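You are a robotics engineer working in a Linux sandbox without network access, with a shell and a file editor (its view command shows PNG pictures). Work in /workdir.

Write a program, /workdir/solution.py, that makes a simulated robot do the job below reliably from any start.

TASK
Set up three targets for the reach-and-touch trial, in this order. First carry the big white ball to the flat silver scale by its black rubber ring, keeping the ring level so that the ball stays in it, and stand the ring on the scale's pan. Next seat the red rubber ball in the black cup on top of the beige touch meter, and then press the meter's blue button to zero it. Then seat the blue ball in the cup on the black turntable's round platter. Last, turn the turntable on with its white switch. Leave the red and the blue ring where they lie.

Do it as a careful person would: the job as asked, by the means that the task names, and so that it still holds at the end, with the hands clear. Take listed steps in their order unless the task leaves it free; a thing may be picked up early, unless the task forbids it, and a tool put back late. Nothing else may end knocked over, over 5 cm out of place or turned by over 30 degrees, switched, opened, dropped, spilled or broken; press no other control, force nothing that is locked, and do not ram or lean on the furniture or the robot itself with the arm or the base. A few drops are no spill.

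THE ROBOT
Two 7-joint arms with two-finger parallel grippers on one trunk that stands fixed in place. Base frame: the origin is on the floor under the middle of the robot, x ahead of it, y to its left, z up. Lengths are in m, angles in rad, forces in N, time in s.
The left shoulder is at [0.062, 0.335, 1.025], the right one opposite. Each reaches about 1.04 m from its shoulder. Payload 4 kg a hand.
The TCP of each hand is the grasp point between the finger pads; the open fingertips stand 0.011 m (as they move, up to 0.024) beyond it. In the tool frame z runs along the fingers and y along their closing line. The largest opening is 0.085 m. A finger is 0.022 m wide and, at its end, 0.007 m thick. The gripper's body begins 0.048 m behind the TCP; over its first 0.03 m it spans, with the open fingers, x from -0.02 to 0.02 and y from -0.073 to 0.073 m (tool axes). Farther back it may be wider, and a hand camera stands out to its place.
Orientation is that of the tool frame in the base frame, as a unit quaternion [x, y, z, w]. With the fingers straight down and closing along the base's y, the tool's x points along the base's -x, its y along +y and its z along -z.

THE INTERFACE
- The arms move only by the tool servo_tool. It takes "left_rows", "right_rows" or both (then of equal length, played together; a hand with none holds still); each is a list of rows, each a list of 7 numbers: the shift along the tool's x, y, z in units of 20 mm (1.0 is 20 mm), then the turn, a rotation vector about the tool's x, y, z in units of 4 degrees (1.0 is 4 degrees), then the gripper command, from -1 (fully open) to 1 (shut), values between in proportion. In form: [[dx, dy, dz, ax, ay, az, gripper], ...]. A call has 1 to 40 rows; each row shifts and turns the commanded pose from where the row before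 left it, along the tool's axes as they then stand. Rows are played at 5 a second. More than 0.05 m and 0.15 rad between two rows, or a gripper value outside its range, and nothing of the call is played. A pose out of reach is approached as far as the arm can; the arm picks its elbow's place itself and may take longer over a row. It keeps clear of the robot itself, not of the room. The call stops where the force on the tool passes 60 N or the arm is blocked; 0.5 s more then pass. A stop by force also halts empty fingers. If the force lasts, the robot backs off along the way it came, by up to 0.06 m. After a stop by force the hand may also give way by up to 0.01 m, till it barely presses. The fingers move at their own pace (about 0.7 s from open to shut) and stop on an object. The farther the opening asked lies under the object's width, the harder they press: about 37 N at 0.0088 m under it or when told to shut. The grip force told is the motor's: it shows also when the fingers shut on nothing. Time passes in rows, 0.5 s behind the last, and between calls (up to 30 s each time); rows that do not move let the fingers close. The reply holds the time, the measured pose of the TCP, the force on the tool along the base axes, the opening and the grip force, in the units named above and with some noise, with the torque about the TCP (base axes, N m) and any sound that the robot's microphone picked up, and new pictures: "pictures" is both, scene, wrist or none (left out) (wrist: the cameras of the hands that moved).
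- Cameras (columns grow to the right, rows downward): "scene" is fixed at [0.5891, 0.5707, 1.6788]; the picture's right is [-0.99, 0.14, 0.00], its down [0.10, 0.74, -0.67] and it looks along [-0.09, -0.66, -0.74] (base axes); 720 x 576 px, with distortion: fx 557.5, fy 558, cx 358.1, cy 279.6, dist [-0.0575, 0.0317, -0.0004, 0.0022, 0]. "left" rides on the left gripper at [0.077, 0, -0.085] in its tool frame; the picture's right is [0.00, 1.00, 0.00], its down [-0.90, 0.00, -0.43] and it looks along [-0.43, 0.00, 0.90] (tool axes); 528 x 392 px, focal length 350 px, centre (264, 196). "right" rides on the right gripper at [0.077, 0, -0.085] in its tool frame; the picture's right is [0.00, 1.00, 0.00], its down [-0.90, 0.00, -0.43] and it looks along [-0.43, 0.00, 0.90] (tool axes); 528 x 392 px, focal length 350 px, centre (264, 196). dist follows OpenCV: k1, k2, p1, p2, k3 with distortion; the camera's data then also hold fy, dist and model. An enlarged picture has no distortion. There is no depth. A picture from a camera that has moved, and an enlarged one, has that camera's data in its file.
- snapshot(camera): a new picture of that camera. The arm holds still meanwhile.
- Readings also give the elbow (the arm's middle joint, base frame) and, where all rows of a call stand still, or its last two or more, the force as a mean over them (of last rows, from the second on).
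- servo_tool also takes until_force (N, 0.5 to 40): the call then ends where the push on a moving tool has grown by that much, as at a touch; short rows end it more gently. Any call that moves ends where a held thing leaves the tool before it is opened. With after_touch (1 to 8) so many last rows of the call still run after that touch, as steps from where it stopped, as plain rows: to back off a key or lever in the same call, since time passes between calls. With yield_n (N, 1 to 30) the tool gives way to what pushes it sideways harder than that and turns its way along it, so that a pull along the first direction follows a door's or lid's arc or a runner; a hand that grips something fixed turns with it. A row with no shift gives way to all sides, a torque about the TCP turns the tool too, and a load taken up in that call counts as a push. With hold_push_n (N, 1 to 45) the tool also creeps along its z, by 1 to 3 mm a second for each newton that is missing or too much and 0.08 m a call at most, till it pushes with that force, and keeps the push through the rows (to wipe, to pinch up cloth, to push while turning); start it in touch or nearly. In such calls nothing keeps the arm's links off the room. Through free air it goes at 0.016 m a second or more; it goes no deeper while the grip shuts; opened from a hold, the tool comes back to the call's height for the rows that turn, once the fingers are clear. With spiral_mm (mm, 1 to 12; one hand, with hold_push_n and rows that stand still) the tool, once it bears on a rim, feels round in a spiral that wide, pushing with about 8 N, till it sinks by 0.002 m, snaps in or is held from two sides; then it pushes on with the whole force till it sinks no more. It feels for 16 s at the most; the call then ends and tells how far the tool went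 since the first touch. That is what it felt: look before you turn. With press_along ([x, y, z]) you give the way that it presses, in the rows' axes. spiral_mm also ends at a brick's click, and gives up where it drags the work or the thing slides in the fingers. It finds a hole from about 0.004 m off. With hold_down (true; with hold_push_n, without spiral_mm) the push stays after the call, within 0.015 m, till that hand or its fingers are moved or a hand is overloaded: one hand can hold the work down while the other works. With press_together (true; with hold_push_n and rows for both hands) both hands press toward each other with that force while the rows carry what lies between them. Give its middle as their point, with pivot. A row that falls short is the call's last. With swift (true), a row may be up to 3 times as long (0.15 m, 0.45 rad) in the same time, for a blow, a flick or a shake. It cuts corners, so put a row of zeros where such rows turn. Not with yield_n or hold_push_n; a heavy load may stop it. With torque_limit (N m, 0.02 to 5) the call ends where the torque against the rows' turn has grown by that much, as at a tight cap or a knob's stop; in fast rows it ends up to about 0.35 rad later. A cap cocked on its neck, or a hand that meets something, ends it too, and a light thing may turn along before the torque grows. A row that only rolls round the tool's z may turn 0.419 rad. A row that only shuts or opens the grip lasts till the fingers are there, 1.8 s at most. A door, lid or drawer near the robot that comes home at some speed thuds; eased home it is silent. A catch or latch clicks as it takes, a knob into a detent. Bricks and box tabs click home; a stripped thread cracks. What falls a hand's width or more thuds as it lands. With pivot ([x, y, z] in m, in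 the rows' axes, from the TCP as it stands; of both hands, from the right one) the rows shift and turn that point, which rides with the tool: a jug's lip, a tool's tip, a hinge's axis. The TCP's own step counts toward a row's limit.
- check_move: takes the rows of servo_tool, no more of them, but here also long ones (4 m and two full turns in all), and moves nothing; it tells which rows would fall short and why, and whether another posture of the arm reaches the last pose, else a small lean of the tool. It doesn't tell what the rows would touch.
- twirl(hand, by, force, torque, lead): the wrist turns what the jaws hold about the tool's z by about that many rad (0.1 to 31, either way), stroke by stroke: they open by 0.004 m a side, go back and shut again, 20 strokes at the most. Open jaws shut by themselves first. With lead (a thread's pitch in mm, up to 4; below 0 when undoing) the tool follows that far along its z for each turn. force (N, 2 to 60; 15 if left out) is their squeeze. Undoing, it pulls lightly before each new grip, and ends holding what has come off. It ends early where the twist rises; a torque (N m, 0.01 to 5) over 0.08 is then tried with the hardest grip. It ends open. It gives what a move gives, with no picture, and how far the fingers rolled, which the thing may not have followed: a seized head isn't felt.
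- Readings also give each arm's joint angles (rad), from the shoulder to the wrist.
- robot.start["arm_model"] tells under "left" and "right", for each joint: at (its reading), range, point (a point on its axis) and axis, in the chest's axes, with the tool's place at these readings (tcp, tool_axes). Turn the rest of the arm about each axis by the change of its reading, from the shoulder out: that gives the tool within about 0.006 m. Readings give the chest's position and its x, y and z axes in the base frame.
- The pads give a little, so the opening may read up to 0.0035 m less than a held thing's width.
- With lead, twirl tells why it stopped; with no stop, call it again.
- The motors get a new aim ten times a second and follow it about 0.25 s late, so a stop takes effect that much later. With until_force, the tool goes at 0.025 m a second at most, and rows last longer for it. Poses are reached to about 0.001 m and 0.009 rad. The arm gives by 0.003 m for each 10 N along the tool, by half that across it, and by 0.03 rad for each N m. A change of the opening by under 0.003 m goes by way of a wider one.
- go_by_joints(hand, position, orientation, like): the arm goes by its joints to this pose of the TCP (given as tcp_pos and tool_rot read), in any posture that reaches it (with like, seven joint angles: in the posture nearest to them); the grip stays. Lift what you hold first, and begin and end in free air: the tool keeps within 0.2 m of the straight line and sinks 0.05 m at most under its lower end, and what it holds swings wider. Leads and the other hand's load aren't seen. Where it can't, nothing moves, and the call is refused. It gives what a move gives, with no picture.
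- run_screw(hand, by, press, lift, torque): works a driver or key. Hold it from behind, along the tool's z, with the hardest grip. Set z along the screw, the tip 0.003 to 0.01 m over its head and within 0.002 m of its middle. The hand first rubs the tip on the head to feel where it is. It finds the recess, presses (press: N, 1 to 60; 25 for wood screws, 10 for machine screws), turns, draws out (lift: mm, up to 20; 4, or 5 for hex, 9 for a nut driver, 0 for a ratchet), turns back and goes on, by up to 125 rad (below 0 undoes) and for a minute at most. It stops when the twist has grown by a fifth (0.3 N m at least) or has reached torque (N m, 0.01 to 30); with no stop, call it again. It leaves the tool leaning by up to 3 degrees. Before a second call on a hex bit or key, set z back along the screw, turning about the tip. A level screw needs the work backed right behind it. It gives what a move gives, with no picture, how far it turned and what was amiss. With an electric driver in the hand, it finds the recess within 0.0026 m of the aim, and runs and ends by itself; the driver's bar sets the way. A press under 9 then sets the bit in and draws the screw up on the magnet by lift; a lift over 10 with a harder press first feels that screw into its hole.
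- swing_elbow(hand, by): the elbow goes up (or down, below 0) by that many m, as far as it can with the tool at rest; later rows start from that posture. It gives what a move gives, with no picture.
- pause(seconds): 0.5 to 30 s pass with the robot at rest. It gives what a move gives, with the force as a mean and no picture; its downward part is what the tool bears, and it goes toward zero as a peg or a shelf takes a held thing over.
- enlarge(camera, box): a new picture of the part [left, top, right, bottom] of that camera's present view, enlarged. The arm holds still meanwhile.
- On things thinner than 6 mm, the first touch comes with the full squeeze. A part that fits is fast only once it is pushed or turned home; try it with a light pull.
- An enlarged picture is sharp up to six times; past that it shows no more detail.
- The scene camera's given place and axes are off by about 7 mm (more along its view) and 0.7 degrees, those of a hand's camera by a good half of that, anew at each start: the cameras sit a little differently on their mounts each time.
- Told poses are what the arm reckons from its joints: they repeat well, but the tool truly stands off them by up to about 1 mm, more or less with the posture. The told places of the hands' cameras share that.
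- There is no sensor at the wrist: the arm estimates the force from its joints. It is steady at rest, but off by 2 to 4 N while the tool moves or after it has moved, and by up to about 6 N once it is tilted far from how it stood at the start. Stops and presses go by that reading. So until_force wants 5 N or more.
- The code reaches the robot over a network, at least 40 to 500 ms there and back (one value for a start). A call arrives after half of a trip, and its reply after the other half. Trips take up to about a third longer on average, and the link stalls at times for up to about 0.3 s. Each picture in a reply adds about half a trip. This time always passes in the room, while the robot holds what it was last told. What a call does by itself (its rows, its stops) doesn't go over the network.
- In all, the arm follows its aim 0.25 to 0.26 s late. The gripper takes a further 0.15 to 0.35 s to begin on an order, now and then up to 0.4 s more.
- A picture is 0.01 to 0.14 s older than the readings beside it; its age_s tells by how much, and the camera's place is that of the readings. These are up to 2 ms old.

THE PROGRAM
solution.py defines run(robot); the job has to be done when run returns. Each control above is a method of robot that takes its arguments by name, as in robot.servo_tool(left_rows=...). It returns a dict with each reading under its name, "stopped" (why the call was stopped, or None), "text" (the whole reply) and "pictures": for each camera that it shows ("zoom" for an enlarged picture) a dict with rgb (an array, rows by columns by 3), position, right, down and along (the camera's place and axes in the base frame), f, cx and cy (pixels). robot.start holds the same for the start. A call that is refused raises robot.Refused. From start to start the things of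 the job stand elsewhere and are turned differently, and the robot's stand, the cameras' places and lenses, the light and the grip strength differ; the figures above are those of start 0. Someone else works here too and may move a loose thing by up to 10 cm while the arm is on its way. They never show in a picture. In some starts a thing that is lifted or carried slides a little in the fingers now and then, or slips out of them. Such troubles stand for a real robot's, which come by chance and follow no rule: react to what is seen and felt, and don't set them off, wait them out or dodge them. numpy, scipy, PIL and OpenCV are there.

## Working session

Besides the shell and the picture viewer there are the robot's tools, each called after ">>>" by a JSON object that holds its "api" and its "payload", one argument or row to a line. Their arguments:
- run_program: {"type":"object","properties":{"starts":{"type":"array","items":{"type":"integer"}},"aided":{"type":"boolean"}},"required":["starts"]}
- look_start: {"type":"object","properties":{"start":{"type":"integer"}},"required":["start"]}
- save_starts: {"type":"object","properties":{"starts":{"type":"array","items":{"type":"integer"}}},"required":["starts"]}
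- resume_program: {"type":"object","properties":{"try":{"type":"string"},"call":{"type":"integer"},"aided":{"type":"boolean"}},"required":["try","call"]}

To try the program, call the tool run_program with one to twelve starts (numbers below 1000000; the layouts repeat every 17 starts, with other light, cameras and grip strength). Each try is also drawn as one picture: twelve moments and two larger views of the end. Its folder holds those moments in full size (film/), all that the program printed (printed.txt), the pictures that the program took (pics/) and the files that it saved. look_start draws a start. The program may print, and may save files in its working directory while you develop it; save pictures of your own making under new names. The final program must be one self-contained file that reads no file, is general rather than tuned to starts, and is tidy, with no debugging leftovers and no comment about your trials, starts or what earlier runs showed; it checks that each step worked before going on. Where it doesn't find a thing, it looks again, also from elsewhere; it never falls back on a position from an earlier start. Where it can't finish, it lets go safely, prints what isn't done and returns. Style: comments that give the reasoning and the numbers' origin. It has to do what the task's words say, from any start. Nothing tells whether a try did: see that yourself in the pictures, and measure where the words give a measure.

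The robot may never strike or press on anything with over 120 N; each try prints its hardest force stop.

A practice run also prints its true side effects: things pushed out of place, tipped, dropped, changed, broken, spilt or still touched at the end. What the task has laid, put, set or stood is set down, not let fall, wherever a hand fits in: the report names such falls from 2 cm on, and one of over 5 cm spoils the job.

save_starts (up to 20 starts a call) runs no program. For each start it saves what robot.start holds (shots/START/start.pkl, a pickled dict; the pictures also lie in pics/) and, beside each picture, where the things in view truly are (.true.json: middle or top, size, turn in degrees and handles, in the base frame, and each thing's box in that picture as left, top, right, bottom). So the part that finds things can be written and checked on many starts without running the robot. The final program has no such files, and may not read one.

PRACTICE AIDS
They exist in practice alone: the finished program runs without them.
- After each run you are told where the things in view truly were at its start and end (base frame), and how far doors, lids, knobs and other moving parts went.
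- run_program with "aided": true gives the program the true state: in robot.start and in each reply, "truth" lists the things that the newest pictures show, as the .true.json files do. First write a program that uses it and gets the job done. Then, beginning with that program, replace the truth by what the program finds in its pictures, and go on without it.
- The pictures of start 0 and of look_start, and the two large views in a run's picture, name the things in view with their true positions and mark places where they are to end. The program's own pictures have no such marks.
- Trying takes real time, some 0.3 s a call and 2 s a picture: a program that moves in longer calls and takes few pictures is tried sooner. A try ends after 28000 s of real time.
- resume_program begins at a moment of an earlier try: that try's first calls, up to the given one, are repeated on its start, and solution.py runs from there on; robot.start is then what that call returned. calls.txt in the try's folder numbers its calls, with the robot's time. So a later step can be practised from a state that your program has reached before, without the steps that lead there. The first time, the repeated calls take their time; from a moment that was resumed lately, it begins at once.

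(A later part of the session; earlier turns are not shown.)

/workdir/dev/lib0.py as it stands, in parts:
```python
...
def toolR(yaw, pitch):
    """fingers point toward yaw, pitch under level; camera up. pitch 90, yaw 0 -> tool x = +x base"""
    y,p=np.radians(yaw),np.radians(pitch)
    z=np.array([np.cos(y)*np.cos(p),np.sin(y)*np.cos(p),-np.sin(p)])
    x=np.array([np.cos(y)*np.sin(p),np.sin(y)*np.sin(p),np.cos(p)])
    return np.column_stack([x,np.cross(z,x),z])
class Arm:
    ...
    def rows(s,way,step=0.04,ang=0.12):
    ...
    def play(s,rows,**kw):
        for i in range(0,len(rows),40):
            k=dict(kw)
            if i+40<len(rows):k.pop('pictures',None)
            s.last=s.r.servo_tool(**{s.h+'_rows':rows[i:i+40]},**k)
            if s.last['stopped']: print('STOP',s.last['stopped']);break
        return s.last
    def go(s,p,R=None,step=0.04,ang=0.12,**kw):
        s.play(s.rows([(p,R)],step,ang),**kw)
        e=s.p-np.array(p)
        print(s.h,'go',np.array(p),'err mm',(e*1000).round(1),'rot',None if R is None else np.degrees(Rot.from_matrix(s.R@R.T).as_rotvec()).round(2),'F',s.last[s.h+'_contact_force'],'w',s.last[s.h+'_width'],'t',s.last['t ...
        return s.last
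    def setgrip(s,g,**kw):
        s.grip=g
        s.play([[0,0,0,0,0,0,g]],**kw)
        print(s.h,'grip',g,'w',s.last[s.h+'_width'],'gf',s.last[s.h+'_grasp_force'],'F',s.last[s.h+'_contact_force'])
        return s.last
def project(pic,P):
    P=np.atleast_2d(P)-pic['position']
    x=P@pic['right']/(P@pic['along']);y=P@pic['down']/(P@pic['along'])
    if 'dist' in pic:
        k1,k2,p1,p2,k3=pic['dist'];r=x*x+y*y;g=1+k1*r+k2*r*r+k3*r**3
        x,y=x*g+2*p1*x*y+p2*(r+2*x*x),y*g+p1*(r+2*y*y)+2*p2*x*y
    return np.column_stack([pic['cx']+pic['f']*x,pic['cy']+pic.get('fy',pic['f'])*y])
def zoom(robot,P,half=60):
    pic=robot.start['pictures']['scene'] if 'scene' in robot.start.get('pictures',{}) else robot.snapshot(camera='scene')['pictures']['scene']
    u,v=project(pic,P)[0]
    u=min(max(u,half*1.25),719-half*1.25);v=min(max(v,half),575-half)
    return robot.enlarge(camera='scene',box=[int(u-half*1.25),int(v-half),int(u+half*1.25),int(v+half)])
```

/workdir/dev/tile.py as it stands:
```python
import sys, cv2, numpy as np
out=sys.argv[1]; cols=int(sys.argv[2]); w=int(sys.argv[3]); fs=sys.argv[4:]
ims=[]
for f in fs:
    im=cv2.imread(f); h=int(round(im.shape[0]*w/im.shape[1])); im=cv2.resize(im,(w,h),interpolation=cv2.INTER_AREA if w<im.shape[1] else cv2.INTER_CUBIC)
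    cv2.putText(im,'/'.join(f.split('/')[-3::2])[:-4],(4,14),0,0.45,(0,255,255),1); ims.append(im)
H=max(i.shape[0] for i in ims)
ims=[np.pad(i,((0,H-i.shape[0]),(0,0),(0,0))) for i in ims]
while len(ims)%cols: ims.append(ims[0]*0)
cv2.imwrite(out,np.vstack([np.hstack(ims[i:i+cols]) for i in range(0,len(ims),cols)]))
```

View /workdir/dev/v.png

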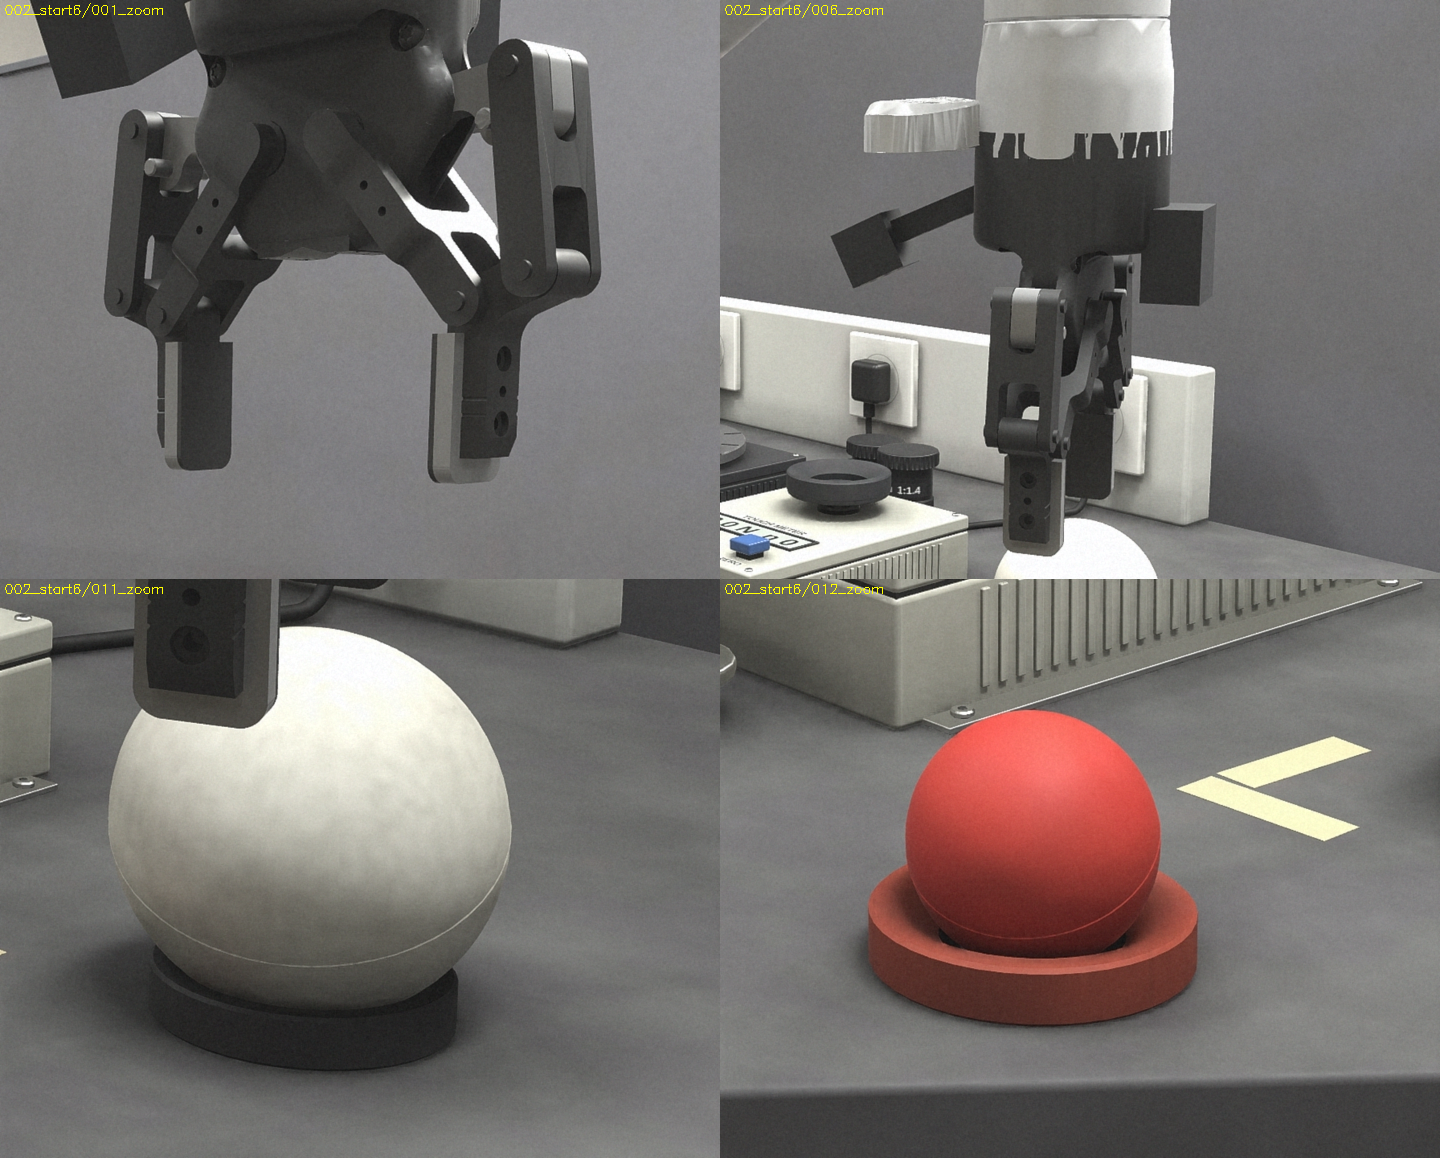

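```bash
cd /workdir; cat >> dev/lib0.py <<'E'
class Kin:
    def __init__(s,start,hand):
        m=start['arm_model'][hand]
        s.at=np.array(m['at']);s.rng=np.array(m['range']);s.pt=np.array(m['point'])+start['chest position'];s.ax=np.array(m['axis'])
        s.ax/=np.linalg.norm(s.ax,axis=1)[:,None]
        s.tcp=np.array(m['tcp'])+start['chest position'];s.R0=Rot.from_matrix(np.array(m['tool_axes']).T).as_matrix()
    def fk(s,q):
        Rs=Rot.from_rotvec(s.ax*(np.array(q)-s.at)[:,None]).as_matrix()
        R=np.eye(3);t=np.zeros(3);P=[];A=[]
        for i in range(7):
            P.append(R@s.pt[i]+t);A.append(R@s.ax[i])
            t=t+R@(s.pt[i]-Rs[i]@s.pt[i]);R=R@Rs[i]
        return R@s.tcp+t,R@s.R0,np.array(P),np.array(A)
    def ik(s,p,R,q0,n=60):
        q=np.array(q0,float)
        for i in range(n):
            x,Q,P,A=s.fk(q)
            e=np.r_[p-x,0.3*Rot.from_matrix(R@Q.T).as_rotvec()]
            if np.linalg.norm(e)<2e-4: return q
            J=np.vstack([np.cross(A,x-P).T,0.3*A.T])
            d=J.T@np.linalg.solve(J@J.T+1e-3*np.eye(6),e)
            q=np.clip(q+d*min(1,0.4/np.abs(d).max()),s.rng[:,0]+0.05,s.rng[:,1]-0.05)
        return None
E
cat > dev/t1.py <<'E'
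exec(open('dev/lib0.py').read())
import json
# box corners
pic={k:np.array(v) for k,v in json.load(open('runs/002_start6/pics/006_zoom.json')).items()}
im=cv2.imread('runs/002_start6/pics/006_zoom.png')
p=np.array([0.4985,-0.4508,1.0489]);R=Rot.from_quat([0.55,0.835,0.001,0.002]).as_matrix()
for name,t in dict(tipA=[0.011,0.046,0.011],tipB=[-0.011,0.046,0.011],tipC=[0.011,-0.046,0.011],tipD=[-0.011,-0.046,0.011],cam=[.077,0,-.085],b1=[-.058,.02,-.081],b2=[-.058,-.02,-.081],b3=[-.035,.02,-.081],b4=[-.035,-.02,-.081],b5=[-.058,-.02,-.121],ax=[0,0,-.14]).items():
    print(name,project(pic,p+R@t)[0]+[720,0])
# interference table
for th in [15,20,25,28,30,35,40,45,50]:
    t=np.radians(th);d=np.array([np.cos(t),-np.sin(t)]);n=np.array([np.sin(t),np.cos(t)])
    row=[]
    for xe in [10,5,0,-5,-10,-15,-20,-25]:
        zc=0.5; ztop=min(14,zc+22*n[1]); xc=xe-(ztop-zc)*np.tan(t)
        y=39.25 if xe>=0 else np.sqrt(39.25**2-xe**2)
        c=np.array([0,52])-[xc,zc]; a=max(c@d,0); b=c@n-22
        row.append(np.sqrt(a*a+b*b+y*y)-50)
    print(th,np.round(row,1),'box clear',round(0.5+94*np.sin(t)-47*np.cos(t),1))
st=pickle.load(open('shots/11/start.pkl','rb'))
K=Kin(st,'right')
rng=np.random.default_rng(0)
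for P in ([0.76,-0.27,0.865],[0.66,-0.37,0.865],[0.538,0.022,0.885],[0.438,0.086,0.885],[0.419,-0.02,0.885],[0.438,-0.116,0.885]):
  for yaw in (-30,0,30,45,60,75,90):
    q=K.ik(np.array(P),toolR(yaw,30),[-0.3,0.6,0,1.7,0,-0.3,1.5],200)
    print(P,yaw,None if q is None else (q.round(2),K.fk(q)[2][3].round(2),K.fk(q)[2][5].round(2)))
E
python3 dev/t1.py
```

```text
tipA [1090.9624  486.2028]
tipB [1142.7497  492.0693]
tipC [1033.6718  537.8398]
tipD [1091.1854  545.3403]
cam [915.7317 269.5138]
b1 [1262.7163  292.0814]
b2 [1246.649   304.2969]
b3 [1201.5541  288.7592]
b4 [1182.3108  300.5687]
b5 [1253.0066  195.9424]
ax [1107.3492  139.8012]
15 [-2.9 -2.1 -1.4 -0.9 -0.8 -1.  -1.2 -1.5] box clear -20.6
20 [-3.6 -2.7 -1.7 -1.  -0.7 -0.8 -1.1 -1.3] box clear -11.5
25 [-4.5 -3.3 -2.2 -1.2 -0.6 -0.5 -0.7 -1.1] box clear -2.4
28 [-4.9 -3.7 -2.4 -1.3 -0.7 -0.4 -0.5 -0.8] box clear 3.1
30 [-5.2 -4.  -2.6 -1.5 -0.7 -0.3 -0.3 -0.6] box clear 6.8
35 [-6.  -4.6 -3.1 -1.8 -0.8 -0.1  0.2  0.1] box clear 15.9
40 [-6.7 -5.2 -3.6 -2.1 -0.9 -0.   0.5  0.8] box clear 24.9
45 [-7.3 -5.8 -4.  -2.3 -1.   0.1  0.9  1.5] box clear 33.7
50 [-7.7 -6.1 -4.3 -2.5 -0.9  0.3  1.4  2.2] box clear 42.3
[0.76, -0.27, 0.865] -30 (array([ 0.36,  0.92, -0.06,  1.64, -1.32, -0.82,  0.68]), array([ 0.37, -0.22,  1.28]), array([ 0.53, -0.14,  1.02]))
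[0.76, -0.27, 0.865] 0 (array([-0.2 ,  0.92, -0.51,  1.89, -0.44, -0.76,  0.62]), array([ 0.38, -0.4 ,  1.28]), array([ 0.49, -0.27,  1.02]))
[0.76, -0.27, 0.865] 30 (array([-0.72,  1.16, -0.97,  1.74, -0.04, -0.23,  1.09]), array([ 0.34, -0.59,  1.2 ]), array([ 0.53, -0.4 ,  1.02]))
[0.76, -0.27, 0.865] 45 (array([-0.79,  1.27, -1.07,  1.54,  0.03,  0.18,  1.28]), array([ 0.34, -0.62,  1.15]), array([ 0.57, -0.46,  1.02]))
[0.76, -0.27, 0.865] 60 (array([-0.76,  1.36, -1.12,  1.26,  0.07,  0.62,  1.43]), array([ 0.35, -0.62,  1.12]), array([ 0.63, -0.5 ,  1.02]))
[0.76, -0.27, 0.865] 75 (array([-0.64,  1.44, -1.14,  0.89,  0.09,  1.08,  1.57]), array([ 0.39, -0.59,  1.09]), array([ 0.69, -0.53,  1.02]))
[0.76, -0.27, 0.865] 90 (array([-0.36,  1.56, -1.14,  0.21,  0.11,  1.68,  1.72]), array([ 0.45, -0.49,  1.04]), array([ 0.76, -0.54,  1.02]))
[0.66, -0.37, 0.865] -30 (array([ 0.07,  0.81, -0.25,  2.09, -0.94, -1.  ,  0.37]), array([ 0.36, -0.31,  1.32]), array([ 0.43, -0.24,  1.02]))
[0.66, -0.37, 0.865] 0 (array([-0.58,  0.89, -0.64,  2.22, -0.16, -0.91,  0.58]), array([ 0.33, -0.51,  1.29]), array([ 0.39, -0.37,  1.02]))
[0.66, -0.37, 0.865] 30 (array([-1.09,  1.17, -1.06,  1.98,  0.21, -0.18,  1.05]), array([ 0.23, -0.68,  1.19]), array([ 0.43, -0.5 ,  1.02]))
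[0.66, -0.37, 0.865] 45 (array([-1.14,  1.3 , -1.18,  1.75,  0.22,  0.27,  1.26]), array([ 0.22, -0.7 ,  1.14]), array([ 0.47, -0.56,  1.02]))
[0.66, -0.37, 0.865] 60 (array([-1.09,  1.37, -1.22,  1.49,  0.2 ,  0.68,  1.44]), array([ 0.24, -0.7 ,  1.11]), array([ 0.53, -0.6 ,  1.02]))
[0.66, -0.37, 0.865] 75 (array([-0.96,  1.42, -1.22,  1.18,  0.18,  1.09,  1.6 ]), array([ 0.29, -0.68,  1.09]), array([ 0.59, -0.63,  1.02]))
[0.66, -0.37, 0.865] 90 (array([-0.78,  1.47, -1.2 ,  0.8 ,  0.19,  1.5 ,  1.75]), array([ 0.35, -0.63,  1.07]), array([ 0.66, -0.64,  1.02]))
[0.538, 0.022, 0.885] -30 (array([ 1.07,  0.93, -0.05,  1.49, -1.94, -1.25,  0.76]), array([ 0.23, -0.04,  1.28]), array([0.31, 0.16, 1.04]))
[0.538, 0.022, 0.885] 0 (array([ 0.84,  0.79, -0.28,  1.98, -1.25, -1.06,  0.5 ]), array([ 0.26, -0.11,  1.32]), array([0.27, 0.02, 1.04]))
[0.538, 0.022, 0.885] 30 (array([ 0.26,  0.82, -0.65,  2.24, -0.47, -1.02,  0.58]), array([ 0.36, -0.26,  1.31]), array([ 0.31, -0.11,  1.04]))
[0.538, 0.022, 0.885] 45 (array([-0.09,  0.93, -0.87,  2.23, -0.18, -0.82,  0.82]), array([ 0.39, -0.37,  1.28]), array([ 0.35, -0.17,  1.04]))
[0.538, 0.022, 0.885] 60 (array([-0.34,  1.07, -1.05,  2.12, -0.05, -0.45,  1.09]), array([ 0.4 , -0.46,  1.23]), array([ 0.4 , -0.21,  1.04]))
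[0.538, 0.022, 0.885] 75 (array([-0.44,  1.17, -1.13,  1.93, -0.  , -0.02,  1.31]), array([ 0.4 , -0.5 ,  1.19]), array([ 0.47, -0.24,  1.04]))
[0.538, 0.022, 0.885] 90 (array([-0.44,  1.24, -1.16,  1.7 ,  0.02,  0.41,  1.45]), array([ 0.41, -0.51,  1.17]), array([ 0.54, -0.25,  1.04]))
[0.438, 0.086, 0.885] -30 (array([ 1.26,  0.97, -0.09,  1.39, -2.07, -1.42,  0.74]), array([ 0.17, -0.  ,  1.26]), array([0.21, 0.22, 1.04]))
[0.438, 0.086, 0.885] 0 (array([ 1.1 ,  0.81, -0.31,  1.91, -1.5 , -1.19,  0.52]), array([ 0.2 , -0.06,  1.32]), array([0.17, 0.09, 1.04]))
[0.438, 0.086, 0.885] 30 (array([ 0.66,  0.8 , -0.59,  2.28, -0.76, -1.18,  0.47]), array([ 0.3 , -0.15,  1.32]), array([ 0.21, -0.05,  1.04]))
[0.438, 0.086, 0.885] 45 (array([ 0.34,  0.85, -0.76,  2.35, -0.39, -1.09,  0.63]), array([ 0.36, -0.23,  1.3 ]), array([ 0.25, -0.1 ,  1.04]))
[0.438, 0.086, 0.885] 60 (array([ 0.01,  0.96, -0.93,  2.31, -0.11, -0.81,  0.87]), array([ 0.4 , -0.34,  1.27]), array([ 0.3 , -0.15,  1.04]))
[0.438, 0.086, 0.885] 75 (array([-0.22,  1.08, -1.07,  2.18,  0.03, -0.4 ,  1.1 ]), array([ 0.42, -0.42,  1.23]), array([ 0.37, -0.17,  1.04]))
[0.438, 0.086, 0.885] 90 (array([-0.32,  1.19, -1.16,  1.98,  0.05,  0.04,  1.32]), array([ 0.43, -0.46,  1.19]), array([ 0.44, -0.18,  1.04]))
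[0.419, -0.02, 0.885] -30 (array([ 1.17,  0.83, -0.19,  1.8 , -1.96, -1.34,  0.48]), array([ 0.19, -0.05,  1.31]), array([0.19, 0.11, 1.04]))
[0.419, -0.02, 0.885] 0 (array([ 0.94,  0.76, -0.47,  2.26, -1.37, -1.32,  0.26]), array([ 0.23, -0.1 ,  1.33]), array([ 0.15, -0.02,  1.04]))
[0.419, -0.02, 0.885] 30 None
[0.419, -0.02, 0.885] 45 None
[0.419, -0.02, 0.885] 60 None
[0.419, -0.02, 0.885] 75 (array([-0.57,  1.11, -1.14,  2.34,  0.14, -0.3 ,  1.18]), array([ 0.37, -0.54,  1.22]), array([ 0.35, -0.28,  1.04]))
[0.419, -0.02, 0.885] 90 (array([-0.62,  1.2 , -1.21,  2.13,  0.13,  0.15,  1.38]), array([ 0.37, -0.56,  1.18]), array([ 0.42, -0.29,  1.04]))
[0.438, -0.116, 0.885] -30 (array([ 0.98,  0.75, -0.26,  2.09, -1.79, -1.28,  0.3 ]), array([ 0.22, -0.09,  1.33]), array([0.21, 0.02, 1.04]))
[0.438, -0.116, 0.885] 0 None
[0.438, -0.116, 0.885] 30 None
[0.438, -0.116, 0.885] 45 None
[0.438, -0.116, 0.885] 60 None
[0.438, -0.116, 0.885] 75 (array([-0.91,  1.18, -1.21,  2.29,  0.21,  0.02,  1.29]), array([ 0.29, -0.64,  1.19]), array([ 0.37, -0.37,  1.04]))
[0.438, -0.116, 0.885] 90 (array([-0.88,  1.25, -1.25,  2.06,  0.17,  0.43,  1.47]), array([ 0.31, -0.64,  1.16]), array([ 0.44, -0.38,  1.04]))
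```

```bash
cd /workdir; cat >> dev/lib0.py <<'E'
def truth(r,name,near=None):
    c=[t for t in r['truth'] if t['name']==name]
    if near is not None: c=[t for t in c if np.linalg.norm(np.array(t.get('centre',t.get('top')))[:2]-near[:2])<0.12]
    return c[0] if c else None
def tipL(w): return 0.011+np.sqrt(0.0575**2-(0.037-(0.085-w)/2)**2)-0.044
def gcmd(w): return float(np.clip(1-2*w/0.085,-1,1))
def joints(a,p,R,like):
    a.last=a.r.go_by_joints(hand=a.h,position=[float(v) for v in p],orientation=[float(v) for v in Rot.from_matrix(R).as_quat()],like=[float(v) for v in like])
    print('joints',a.last[a.h+'_joint angles'],'err',((a.p-p)*1000).round(1),a.last['stopped'],a.last['time'])
E
cat > dev/e2.py <<'E'
def run(robot):
    a=Arm(robot,'right');K=Kin(robot.start,'right')
    ring=np.array([0.71,-0.27,0.85]); yaw=45
    def tcp(th,xe,zc,w,ring):
        t=np.radians(th);u=np.array([np.cos(np.radians(yaw)),np.sin(np.radians(yaw)),0]);R=toolR(yaw,th)
        xc=xe-(0.014-zc)*np.tan(t)
        return np.r_[ring[:2],0.85]+u*xc+[0,0,zc]+0.011*R[:,0]-tipL(w)*R[:,2],R,u
    p,R,u=tcp(30,-0.06,0.06,0.085,ring)
    joints(a,p,R,K.ik(p,R,[-0.8,1.2,-1,1.6,0,0.2,1.3]))
    for i in range(3):
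        a.play([[0]*6+[-1]]);print(a.p-p)
    for i in range(3):
        a.play([[0,0.015,0,0,0,0,-1]]);print(a.p-p)
    for g in (-0.97,-0.94,-0.9,-0.85,-0.8,-0.5,0,-1): a.setgrip(g)
    for th,xe in ((30,-0.008),(30,0.004),(42,-0.016),(40,-0.005)):
        print('=====',th,xe)
        p,R,u=tcp(th,-0.05,0.03,0.085,ring);a.go(p,R)
        p,R,u=tcp(th,-0.05,0.005,0.085,ring);a.go(p,R,step=0.01)
        a.play(a.rows([(a.p-[0,0,0.012],None)],step=0.0005),until_force=5)
        print('touch',a.p-p,a.last['right_contact_force'],a.last['text'][-400:])
        a.play([[0]*6+[-1]]*3);print('rest',a.p-p,a.last['right_contact_force'])
        p,R,u=tcp(th,-0.05,0.002,0.085,ring);a.go(p,R,step=0.01)
        p,R,u=tcp(th,xe,0.0007,0.078,ring);r=a.go(p,R,step=0.006,pictures='wrist')
        print(truth(r,'white ball'),truth(r,'rubber ball ring',ring))
        a.setgrip(1)
        r=zoom(robot,ring+[-.02,-.02,.045],70);print(truth(r,'white ball'),truth(r,'rubber ball ring',ring))
        a.go(p+[0,0,0.02],R,step=0.004)
        r=robot.pause(seconds=3);print(r['right_contact_force'],r['right_width'])
        r=zoom(robot,ring+[-.02,-.02,.045],70);print(truth(r,'white ball'),truth(r,'rubber ball ring',ring))
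        a.go(p,R,step=0.004)
        a.setgrip(-1)
        a.go(p-u*0.05+[0,0,0.002],R,step=0.01)
        r=a.go(p-u*0.07+[0,0,0.04],R,step=0.02,pictures='both')
        t=truth(r,'rubber ball ring',ring);print(truth(r,'white ball'),t)
        ring=np.r_[t['centre'][:2],0.85]
E
cat dev/lib0.py dev/e2.py > solution.py
```

```text
(no output)
```

>>> {"api": "run_program", "payload": {
  "starts": [11],
  "aided": true
}}

```text
start 11: the program ran to its end; ended at 149 s after 75 calls; force stops 4, the hardest at 67 N; side effects: none; picture: runs/003_start11/film.png
truly, at the start (base frame, m): rubber ball ring middle [0.71, -0.27, 0.857], turned -90.0 degrees; bench scale pan top [0.488, 0.065, 0.868], turned -90.0 degrees; red ball middle [0.52, -0.23, 0.88], turned -90.0 degrees; touch meter seat top [0.76, -0.02, 0.917], turned -90.0 degrees; zero button middle [0.629, -0.065, 0.909], slid to -0.0 (shut 0.0, open 0.004); blue ball middle [0.48, 0.23, 0.878], turned -90.0 degrees; turntable cup top [0.775, 0.195, 0.914], turned -90.0 degrees; turntable switch middle [0.622, 0.32, 0.905], turned to -25.0 degrees (shut -25.0, open 25.0); rubber ball ring middle [0.48, 0.23, 0.857], turned -90.0 degrees; speed dial middle [0.628, 0.17, 0.91], turned to -50.0 degrees (shut -50.0, open 50.0); bench scale middle [0.47, 0.065, 0.859], turned -90.0 degrees; bench scale tare button middle [0.384, 0.01, 0.869], slid to -0.0 (shut 0.0, open 0.002); touch meter switch middle [0.633, 0.028, 0.91], turned to 25.0 degrees (shut -25.0, open 25.0); turntable platter middle [0.775, 0.232, 0.906], turned to 0.0 degrees (shut 0.0, open 360.0)
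truly, at the end (base frame, m): rubber ball ring middle [0.738, -0.241, 0.857], turned -98.0 degrees; bench scale pan top [0.488, 0.065, 0.868], turned -90.0 degrees; touch meter seat top [0.76, -0.02, 0.917], turned -90.0 degrees; zero button middle [0.629, -0.065, 0.909], slid to -0.0 (shut 0.0, open 0.004); blue ball middle [0.48, 0.23, 0.878], turned -90.0 degrees; turntable cup top [0.775, 0.195, 0.914], turned -90.0 degrees; turntable switch middle [0.622, 0.32, 0.905], turned to -25.0 degrees (shut -25.0, open 25.0); white ball middle [0.738, -0.241, 0.902], turned -102.0 degrees; rubber ball ring middle [0.52, -0.23, 0.857], turned -90.0 degrees; rubber ball ring middle [0.48, 0.23, 0.857], turned -90.0 degrees; touch meter cup middle [0.76, -0.02, 0.92], slid to 0.0 (shut -0.001, open 0.006); speed dial middle [0.628, 0.17, 0.91], turned to -50.0 degrees (shut -50.0, open 50.0); bench scale middle [0.47, 0.065, 0.859], turned -90.0 degrees; touch meter switch middle [0.633, 0.028, 0.91], turned to 25.0 degrees (shut -25.0, open 25.0); bench scale tare button middle [0.384, 0.01, 0.869], slid to -0.0 (shut 0.0, open 0.002); touch meter cord middle [0.945, -0.025, 0.859]
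truly, parts that move: zero button slides from 0 (shut) to 4 (open) mm: -0 at the start, -0 to -0 on the way, -0 at the end; turntable switch turns from -25 (shut) to 25 (open) degrees: -25 at the start, -25 to -25 on the way, -25 at the end; speed dial turns from -50 (shut) to 50 (open) degrees: -50 at the start, -50 to -50 on the way, -50 at the end; bench scale tare button slides from 0 (shut) to 2 (open) mm: -0 at the start, -0 to -0 on the way, -0 at the end; touch meter switch turns from -25 (shut) to 25 (open) degrees: 25 at the start, 25 to 25 on the way, 25 at the end; turntable platter turns from 0 (shut) to 360 (open) degrees: 0 at the start, 0 to 0 on the way, 0 at the end; touch meter cup slides from -1 (shut) to 6 (open) mm: 0 at the start, 0 to 0 on the way, 0 at the end
s far along as the tool got
touch [-0.0009 -0.0004 -0.0046] [1.2, -0.6, 2.6] elbow: [0.3021, -0.6131, 1.2199]
right joints allow a turn about the tool's z of: [5.236, -2.967]
chest position: [0.0, -0.0001, 1.0248]
chest axes: [[1.0, 0.0, 0.0], [0.0, 1.0, 0.0], [0.0, 0.0, 1.0]]
stops so far: 8, the hardest at 67 N
stopped in row 15 (right hand): the force on the tool changed by as much as was asked; the commanded pose now lies on the row's line, as far along as the tool got
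rest [-0.001  -0.0002 -0.0045] [1.8, -0.5, 1.7]
right go [ 0.6916 -0.2874  0.8675] err mm [ 0.2  0.2 -0.8] rot [-0.01 -0.2  -0.03] F [1.1, -0.3, 1.7] w 0.0851 t 130.1
right go [ 0.7211 -0.2579  0.868 ] err mm [-0.3 -0.4  0.4] rot [-0.06 -0.22 -0.17] F [0.0, 1.4, 2.2] w 0.0851 t 132.4
{'name': 'white ball', 'centre': [0.736, -0.242, 0.902], 'size': [0.1, 0.1, 0.1], 'yaw': -109.0, 'tilt': 21, 'foot_top_z': [0.836, 0.969]} {'name': 'rubber ball ring', 'centre': [0.736, -0.242, 0.857], 'size': [0.079, 0.079, 0.014], 'yaw': -97.0, 'tilt': 0, 'foot_top_z': [0.85, 0.864]}
right grip 1 w 0.0738 gf 27.2 F [0.7, 0.4, 4.1]
{'name': 'white ball', 'centre': [0.739, -0.239, 0.905], 'size': [0.1, 0.1, 0.1], 'yaw': -103.0, 'tilt': 21, 'foot_top_z': [0.836, 0.973]} {'name': 'rubber ball ring', 'centre': [0.737, -0.241, 0.857], 'size': [0.079, 0.079, 0.014], 'yaw': -97.0, 'tilt': 0, 'foot_top_z': [0.85, 0.864]}
right go [ 0.7211 -0.2579  0.888 ] err mm [ 0.8 -0.8 -0.5] rot [-0.21  0.28 -0.04] F [1.2, 0.2, 0.7] w 0.0738 t 137.3
[0.7, 0.5, 0.6] 0.0738
{'name': 'white ball', 'centre': [0.74, -0.24, 0.923], 'size': [0.1, 0.1, 0.1], 'yaw': -103.0, 'tilt': 21, 'foot_top_z': [0.854, 0.991]} {'name': 'rubber ball ring', 'centre': [0.738, -0.242, 0.875], 'size': [0.079, 0.079, 0.014], 'yaw': -98.0, 'tilt': 0, 'foot_top_z': [0.868, 0.882]}
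right go [ 0.7211 -0.2579  0.868 ] err mm [0.2 0.6 0.9] rot [ 0.03 -0.18 -0.13] F [1.0, -0.1, 4.1] w 0.0738 t 143.7
right grip -1 w 0.0851 gf 0.0 F [0.9, -0.2, 2.1]
right go [ 0.6858 -0.2932  0.87  ] err mm [-0.7  0.  -0.1] rot [ 0.22 -0.21 -0.2 ] F [1.2, 0.9, 0.2] w 0.0851 t 147.3
right go [ 0.6716 -0.3074  0.908 ] err mm [ 1.2 -0.2  0.6] rot [-0.21  0.17  0.37] F [1.6, 0.1, 1.3] w 0.0851 t 148.8
{'name': 'white ball', 'centre': [0.738, -0.241, 0.902], 'size': [0.1, 0.1, 0.1], 'yaw': -102.0, 'tilt': 24, 'foot_top_z': [0.831, 0.974]} {'name': 'rubber ball ring', 'centre': [0.738, -0.241, 0.857], 'size': [0.079, 0.079, 0.014], 'yaw': -98.0, 'tilt': 0, 'foot_top_z': [0.85, 0.864]}
```

```bash
cd /workdir; cat > dev/pr.sh <<'E'
#!/bin/bash
# compact view of an experiment's printout
sed -e "s/'size': \[[^]]*\], //g; s/'foot_top_z': \[[^]]*\]//g; s/'name': //g; s/'centre': //g; s/rubber ball //g; s/right //" $1/printed.txt | grep -v -e '^chest' -e 'joints allow' -e '^right_' -e '^left_' -e 'stops so far' | cut -c1-${2:-170}
E
chmod +x dev/pr.sh; dev/pr.sh runs/003_start11 | head -90; ls runs/003_start11/pics | grep png | tr '\n' ' '
```

```text
joints [-0.831, 0.976, -0.962, 1.511, 0.211, 1.03, 0.297] err [-128.5  -32.4  -53.3] stopped (hand): the arm was blocked (hand on something outside); the commanded pose i
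[-0.1284 -0.0341 -0.0553]
[-0.1284 -0.0341 -0.0553]
[-0.1284 -0.0341 -0.0553]
[-0.1283 -0.0341 -0.0553]
[-0.1283 -0.0341 -0.0553]
[-0.1283 -0.0341 -0.0554]
grip -0.97 w 0.0851 gf 0.3 F [-2.0, -1.1, 1.8]
grip -0.94 w 0.0851 gf 0.3 F [-2.1, -1.2, 1.8]
grip -0.9 w 0.0819 gf 2.1 F [-1.6, -3.7, 1.2]
grip -0.85 w 0.0801 gf 3.3 F [-1.1, -3.8, 2.0]
grip -0.8 w 0.0784 gf 3.5 F [-1.8, -7.3, 2.6]
grip -0.5 w 0.0665 gf 7.8 F [-0.2, -13.1, 1.8]
grip 0 w 0.0469 gf 11.6 F [-0.3, -22.5, 1.4]
grip -1 w 0.0851 gf 0.2 F [-2.6, -0.8, 2.5]
===== 30 -0.008
STOP stopped in row 6 (hand): the arm was blocked (hand on something outside); the commanded pose is now the measured one
go [ 0.6783 -0.3017  0.895 ] err mm [-130.4  -31.8  -30.8] rot [-3.12 43.22 -3.9 ] F [-1.2, -1.7, 3.4] w 0.0851 t 29.7
STOP stopped in row 8 (hand): the arm was blocked (hand on something outside); the commanded pose is now the measured one
go [ 0.6681 -0.3119  0.87  ] err mm [-116.8  -28.3  -18.5] rot [-0.91 32.06 -2.8 ] F [-2.7, -3.7, 3.0] w 0.0858 t 32.1
STOP stopped in row 6 (hand): the force on the tool changed by as much as was asked; the commanded pose now lies on the row's line, as far along as the tool got
touch [-0.1175 -0.0288 -0.0194] [-2.0, -2.1, 2.2] 1, 0.628]
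stopped in row 6 (hand): the force on the tool changed by as much as was asked; the commanded pose now lies on the row's line, as far along as the tool got
rest [-0.1176 -0.0287 -0.0193] [-2.1, -2.2, 3.0]
STOP stopped in row 8 (hand): the arm was blocked (hand on something outside); the commanded pose is now the measured one
go [ 0.6669 -0.3131  0.867 ] err mm [-115.2  -28.3  -17.2] rot [ 1.66 29.14 -2.04] F [-1.9, -2.7, 4.1] w 0.0861 t 38.1
STOP stopped in row 10 (hand): the force on the tool passed its limit at 64 N (the readings are from after the stop); the commanded pose is now the measured one
go [ 0.6944 -0.2856  0.8671] err mm [-141.5  -56.2  -17. ] rot [ 1.92 28.58 -2.65] F [1.1, -0.1, 1.6] w 0.0864 t 40.9
{'white ball', [0.71, -0.27, 0.902], 'yaw': -90.0, 'tilt': 0, } {'ring', [0.71, -0.27, 0.857], 'yaw': -90.0, 'tilt': 0, }
grip 1 w 0.0683 gf 27.3 F [-11.0, -12.3, 20.4]
{'white ball', [0.71, -0.27, 0.902], 'yaw': -90.0, 'tilt': 0, } {'ring', [0.71, -0.27, 0.857], 'yaw': -90.0, 'tilt': 0, }
STOP stopped in row 10 (hand): the force on the tool passed its limit at 61 N (the readings are from after the stop); the commanded pose is now the measured one
go [ 0.6944 -0.2856  0.8871] err mm [-144.9  -64.7  -28.2] rot [ 2.46 30.31 -3.32] F [-7.5, -7.8, 13.1] w 0.0588 t 47.1
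[-12.7, -24.5, 17.9] 0.0
{'white ball', [0.71, -0.27, 0.902], 'yaw': -90.0, 'tilt': 0, } {'ring', [0.71, -0.27, 0.857], 'yaw': -90.0, 'tilt': 0, }
STOP stopped in row 6 (hand): the force on the tool passed its limit at 65 N (the readings are from after the stop); the commanded pose is now the measured one
go [ 0.6944 -0.2856  0.8671] err mm [-146.   -77.    -5.2] rot [ 0.38 27.18 -3.1 ] F [-1.8, -0.6, 5.5] w 0.0 t 53.6
grip -1 w 0.0847 gf 0.1 F [0.3, -0.1, 0.9]
STOP stopped in row 9 (hand): the force on the tool passed its limit at 67 N (the readings are from after the stop); the commanded pose is now the measured one
go [ 0.659  -0.321   0.8691] err mm [-82.3 -39.2 -12.1] rot [ 1.69 18.95 -3.94] F [-2.2, -2.2, 5.1] w 0.0861 t 58.7
go [ 0.6449 -0.3351  0.9071] err mm [-1.2  3.8 -2.3] rot [-0.28 -0.25  0.57] F [1.1, 0.7, 1.2] w 0.0847 t 60.6
{'white ball', [0.71, -0.27, 0.902], 'yaw': -90.0, 'tilt': 0, } {'ring', [0.71, -0.27, 0.857], 'yaw': -90.0, 'tilt': 0, }
===== 30 0.004
go [ 0.6783 -0.3017  0.895 ] err mm [-0.6 -0.3 -0.3] rot [-0.09 -0.    0.33] F [0.2, 0.3, 1.8] w 0.0847 t 62.3
go [ 0.6681 -0.3119  0.87  ] err mm [-0.1 -0.1  0.6] rot [ 0.35  0.09 -0.28] F [1.3, -0.3, 1.5] w 0.0847 t 63.8
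STOP stopped in row 18 (hand): the force on the tool changed by as much as was asked; the commanded pose now lies on the row's line, as far along as the tool got
touch [ 0.0002  0.0003 -0.0043] [1.0, 1.1, 3.4] ow: [0.2549, -0.6819, 1.1489]
stopped in row 18 (hand): the force on the tool changed by as much as was asked; the commanded pose now lies on the row's line, as far along as the tool got
rest [ 0.0002  0.0003 -0.0043] [1.6, 0.8, 2.8]
go [ 0.6669 -0.3131  0.867 ] err mm [-0.3 -0.6  0.4] rot [-0.26  0.22 -0.28] F [0.5, -0.1, 0.2] w 0.0847 t 71.0
go [ 0.7029 -0.2771  0.8671] err mm [ 0.4  0.5 -0.9] rot [0.29 0.15 0.31] F [0.1, -0.6, 2.7] w 0.0847 t 73.7
{'white ball', [0.713, -0.267, 0.902], 'yaw': -90.0, 'tilt': 0, } {'ring', [0.713, -0.267, 0.857], 'yaw': -90.0, 'tilt': 0, }
grip 1 w 0.0581 gf 27.7 F [0.3, 0.7, 7.8]
{'white ball', [0.727, -0.252, 0.911], 'yaw': -106.0, 'tilt': 12, } {'ring', [0.716, -0.262, 0.857], 'yaw': -90.0, 'tilt': 0, }
go [ 0.7029 -0.2771  0.8871] err mm [-0.1 -1.3 -3.3] rot [ 0.11  0.37 -0.07] F [1.8, 0.5, 0.3] w 0.0532 t 78.4
[1.6, -0.3, 0.9] 0.0532
{'white ball', [0.728, -0.253, 0.924], 'yaw': -106.0, 'tilt': 11, } {'ring', [0.716, -0.264, 0.87], 'yaw': -90.0, 'tilt': 1, }
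go [ 0.7029 -0.2771  0.8671] err mm [-0.5  0.4  3.2] rot [ 0.04 -0.27  0.03] F [-2.0, 0.7, 6.9] w 0.0536 t 84.9
grip -1 w 0.0851 gf 0.1 F [0.5, 0.3, 0.7]
go [ 0.6675 -0.3125  0.8691] err mm [-0.3  0.8 -3.3] rot [-0.31  0.2  -0.19] F [1.1, 0.5, 1.5] w 0.0851 t 88.9
go [ 0.6534 -0.3266  0.9071] err mm [ 0.2 -0.7  0.7] rot [ 0.23 -0.02 -0.21] F [1.2, -0.3, 0.3] w 0.0851 t 90.4
{'white ball', [0.716, -0.263, 0.902], 'yaw': -104.0, 'tilt': 25, } {'ring', [0.716, -0.263, 0.857], 'yaw': -91.0, 'tilt': 0, }
===== 42 -0.016
go [ 0.6902 -0.2888  0.8955] err mm [-0.2 -0.3 -0.6] rot [0.11 0.08 0.39] F [0.0, -0.1, 1.6] w 0.0851 t 92.1
go [ 0.6743 -0.3047  0.8705] err mm [-0.  -0.1 -0. ] rot [ 0.01 -0.13 -0.11] F [1.9, 0.6, 2.1] w 0.0851 t 93.8
STOP stopped in row 14 (hand): the force on the tool changed by as much as was asked; the commanded pose now lies on the row's line, as far along as the tool got
touch [ 0.0007  0.0001 -0.0046] [1.0, 1.0, 2.5] bow: [0.286, -0.6199, 1.2301]
stopped in row 14 (hand): the force on the tool changed by as much as was asked; the commanded pose now lies on the row's line, as far along as the tool got
rest [ 0.0007  0.0001 -0.0046] [0.6, 1.1, 1.5]
go [ 0.6724 -0.3066  0.8675] err mm [-0.6  0.1 -0.4] rot [-0.03 -0.04 -0.09] F [2.2, -0.3, 1.1] w 0.0851 t 100.2
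go [ 0.6942 -0.2848  0.8681] err mm [ 0.3 -0.   0.7] rot [-0.03 -0.04 -0.09] F [0.9, 0.3, 1.6] w 0.0851 t 102.3
{'white ball', [0.717, -0.261, 0.902], 'yaw': -104.0, 'tilt': 25, } {'ring', [0.717, -0.261, 0.857], 'yaw': -90.0, 'tilt': 0, }
grip 1 w 0.057 gf 23.6 F [-2.6, -2.1, 10.9]
{'white ball', [0.725, -0.254, 0.904], 'yaw': -106.0, 'tilt': 22, } {'ring', [0.723, -0.257, 0.857], 'yaw': -91.0, 'tilt': 0, }
STOP stopped in row 4 (hand): the held thing left the tool; the commanded pose is now the measured one
go [ 0.6942 -0.2848  0.8881] err mm [ 2.4 -1.3 -6.1] rot [-0.28  0.3  -0.16] F [2.1, -1.3, 5.1] w 0.0059 t 107.5
[-0.2, -0.5, 3.8] 0.0
{'white ball', [0.736, -0.24, 0.906], 'yaw': -95.0, 'tilt': 14, } {'ring', [0.733, -0.244, 0.857], 'yaw': -100.0, 'tilt': 0, }
go [ 0.6942 -0.2848  0.8681] err mm [ 0.1 -0.3 12. ] rot [ 0.17 -0.9  -0.04] F [-1.8, -2.9, 22.1] w 0.0 t 113.7
grip -1 w 0.0851 gf 0.1 F [2.0, 0.7, 2.0]
go [ 0.6589 -0.3201  0.8701] err mm [ 2.   6.5 -4.2] rot [-0.05 -0.04  0.58] F [7.3, 7.3, 14.1] w 0.0851 t 118.3
go [ 0.6447 -0.3343  0.9081] err mm [-3.3 -4.7 -8. ] rot [-0.25  1.14 -0.38] F [0.3, -0.1, 0.8] w 0.0851 t 119.8
{'white ball', [0.735, -0.244, 0.902], 'yaw': -110.0, 'tilt': 20, } {'ring', [0.735, -0.244, 0.857], 'yaw': -97.0, 'tilt': 0, }
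===== 40 -0.005
go [ 0.7082 -0.2708  0.8955] err mm [ 0.5  0.4 -0. ] rot [ 0.17  0.43 -0.1 ] F [-0.4, -0.1, 1.6] w 0.0851 t 121.8
go [ 0.6933 -0.2857  0.8705] err mm [-0.6  0.2 -0.5] rot [-0.02 -0.31 -0.19] F [0.3, 0.3, 2.3] w 0.0851 t 123.5
STOP stopped in row 15 (hand): the force on the tool changed by as much as was asked; the commanded pose now lies on the row's line, as far along as the tool got
touch [-0.0009 -0.0004 -0.0046] [1.2, -0.6, 2.6] elbow: [0.3021, -0.6131, 1.2199]
stopped in row 15 (hand): the force on the tool changed by as much as was asked; the commanded pose now lies on the row's line, as far along as the tool got
rest [-0.001  -0.0002 -0.0045] [1.8, -0.5, 1.7]
000_left.png 000_right.png 000_scene.png 027_right.png 030_zoom.png 034_zoom.png 039_right.png 039_scene.png 046_right.png 049_zoom.png 053_zoom.png 058_right.png 058_scene.png 065_right.png 068_zoom.png 072_zoom.png 077_right.png 077_scene.png 084_right.png 087_zoom.png 090_zoom.png 095_right.png 095_scene.png 
```

```bash
cd /workdir; P=runs/003_start11/pics; python3 dev/tile.py dev/v.png 3 600 $P/046_right.png $P/049_zoom.png $P/053_zoom.png $P/084_right.png $P/087_zoom.png $P/090_zoom.png $P/065_right.png $P/068_zoom.png $P/072_zoom.png; ls runs/003_start11/film
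```

```text
00_0s.png
01_14s.png
02_32s.png
03_44s.png
04_56s.png
05_68s.png
06_89s.png
07_98s.png
08_111s.png
09_120s.png
10_144s.png
11_149s.png
```

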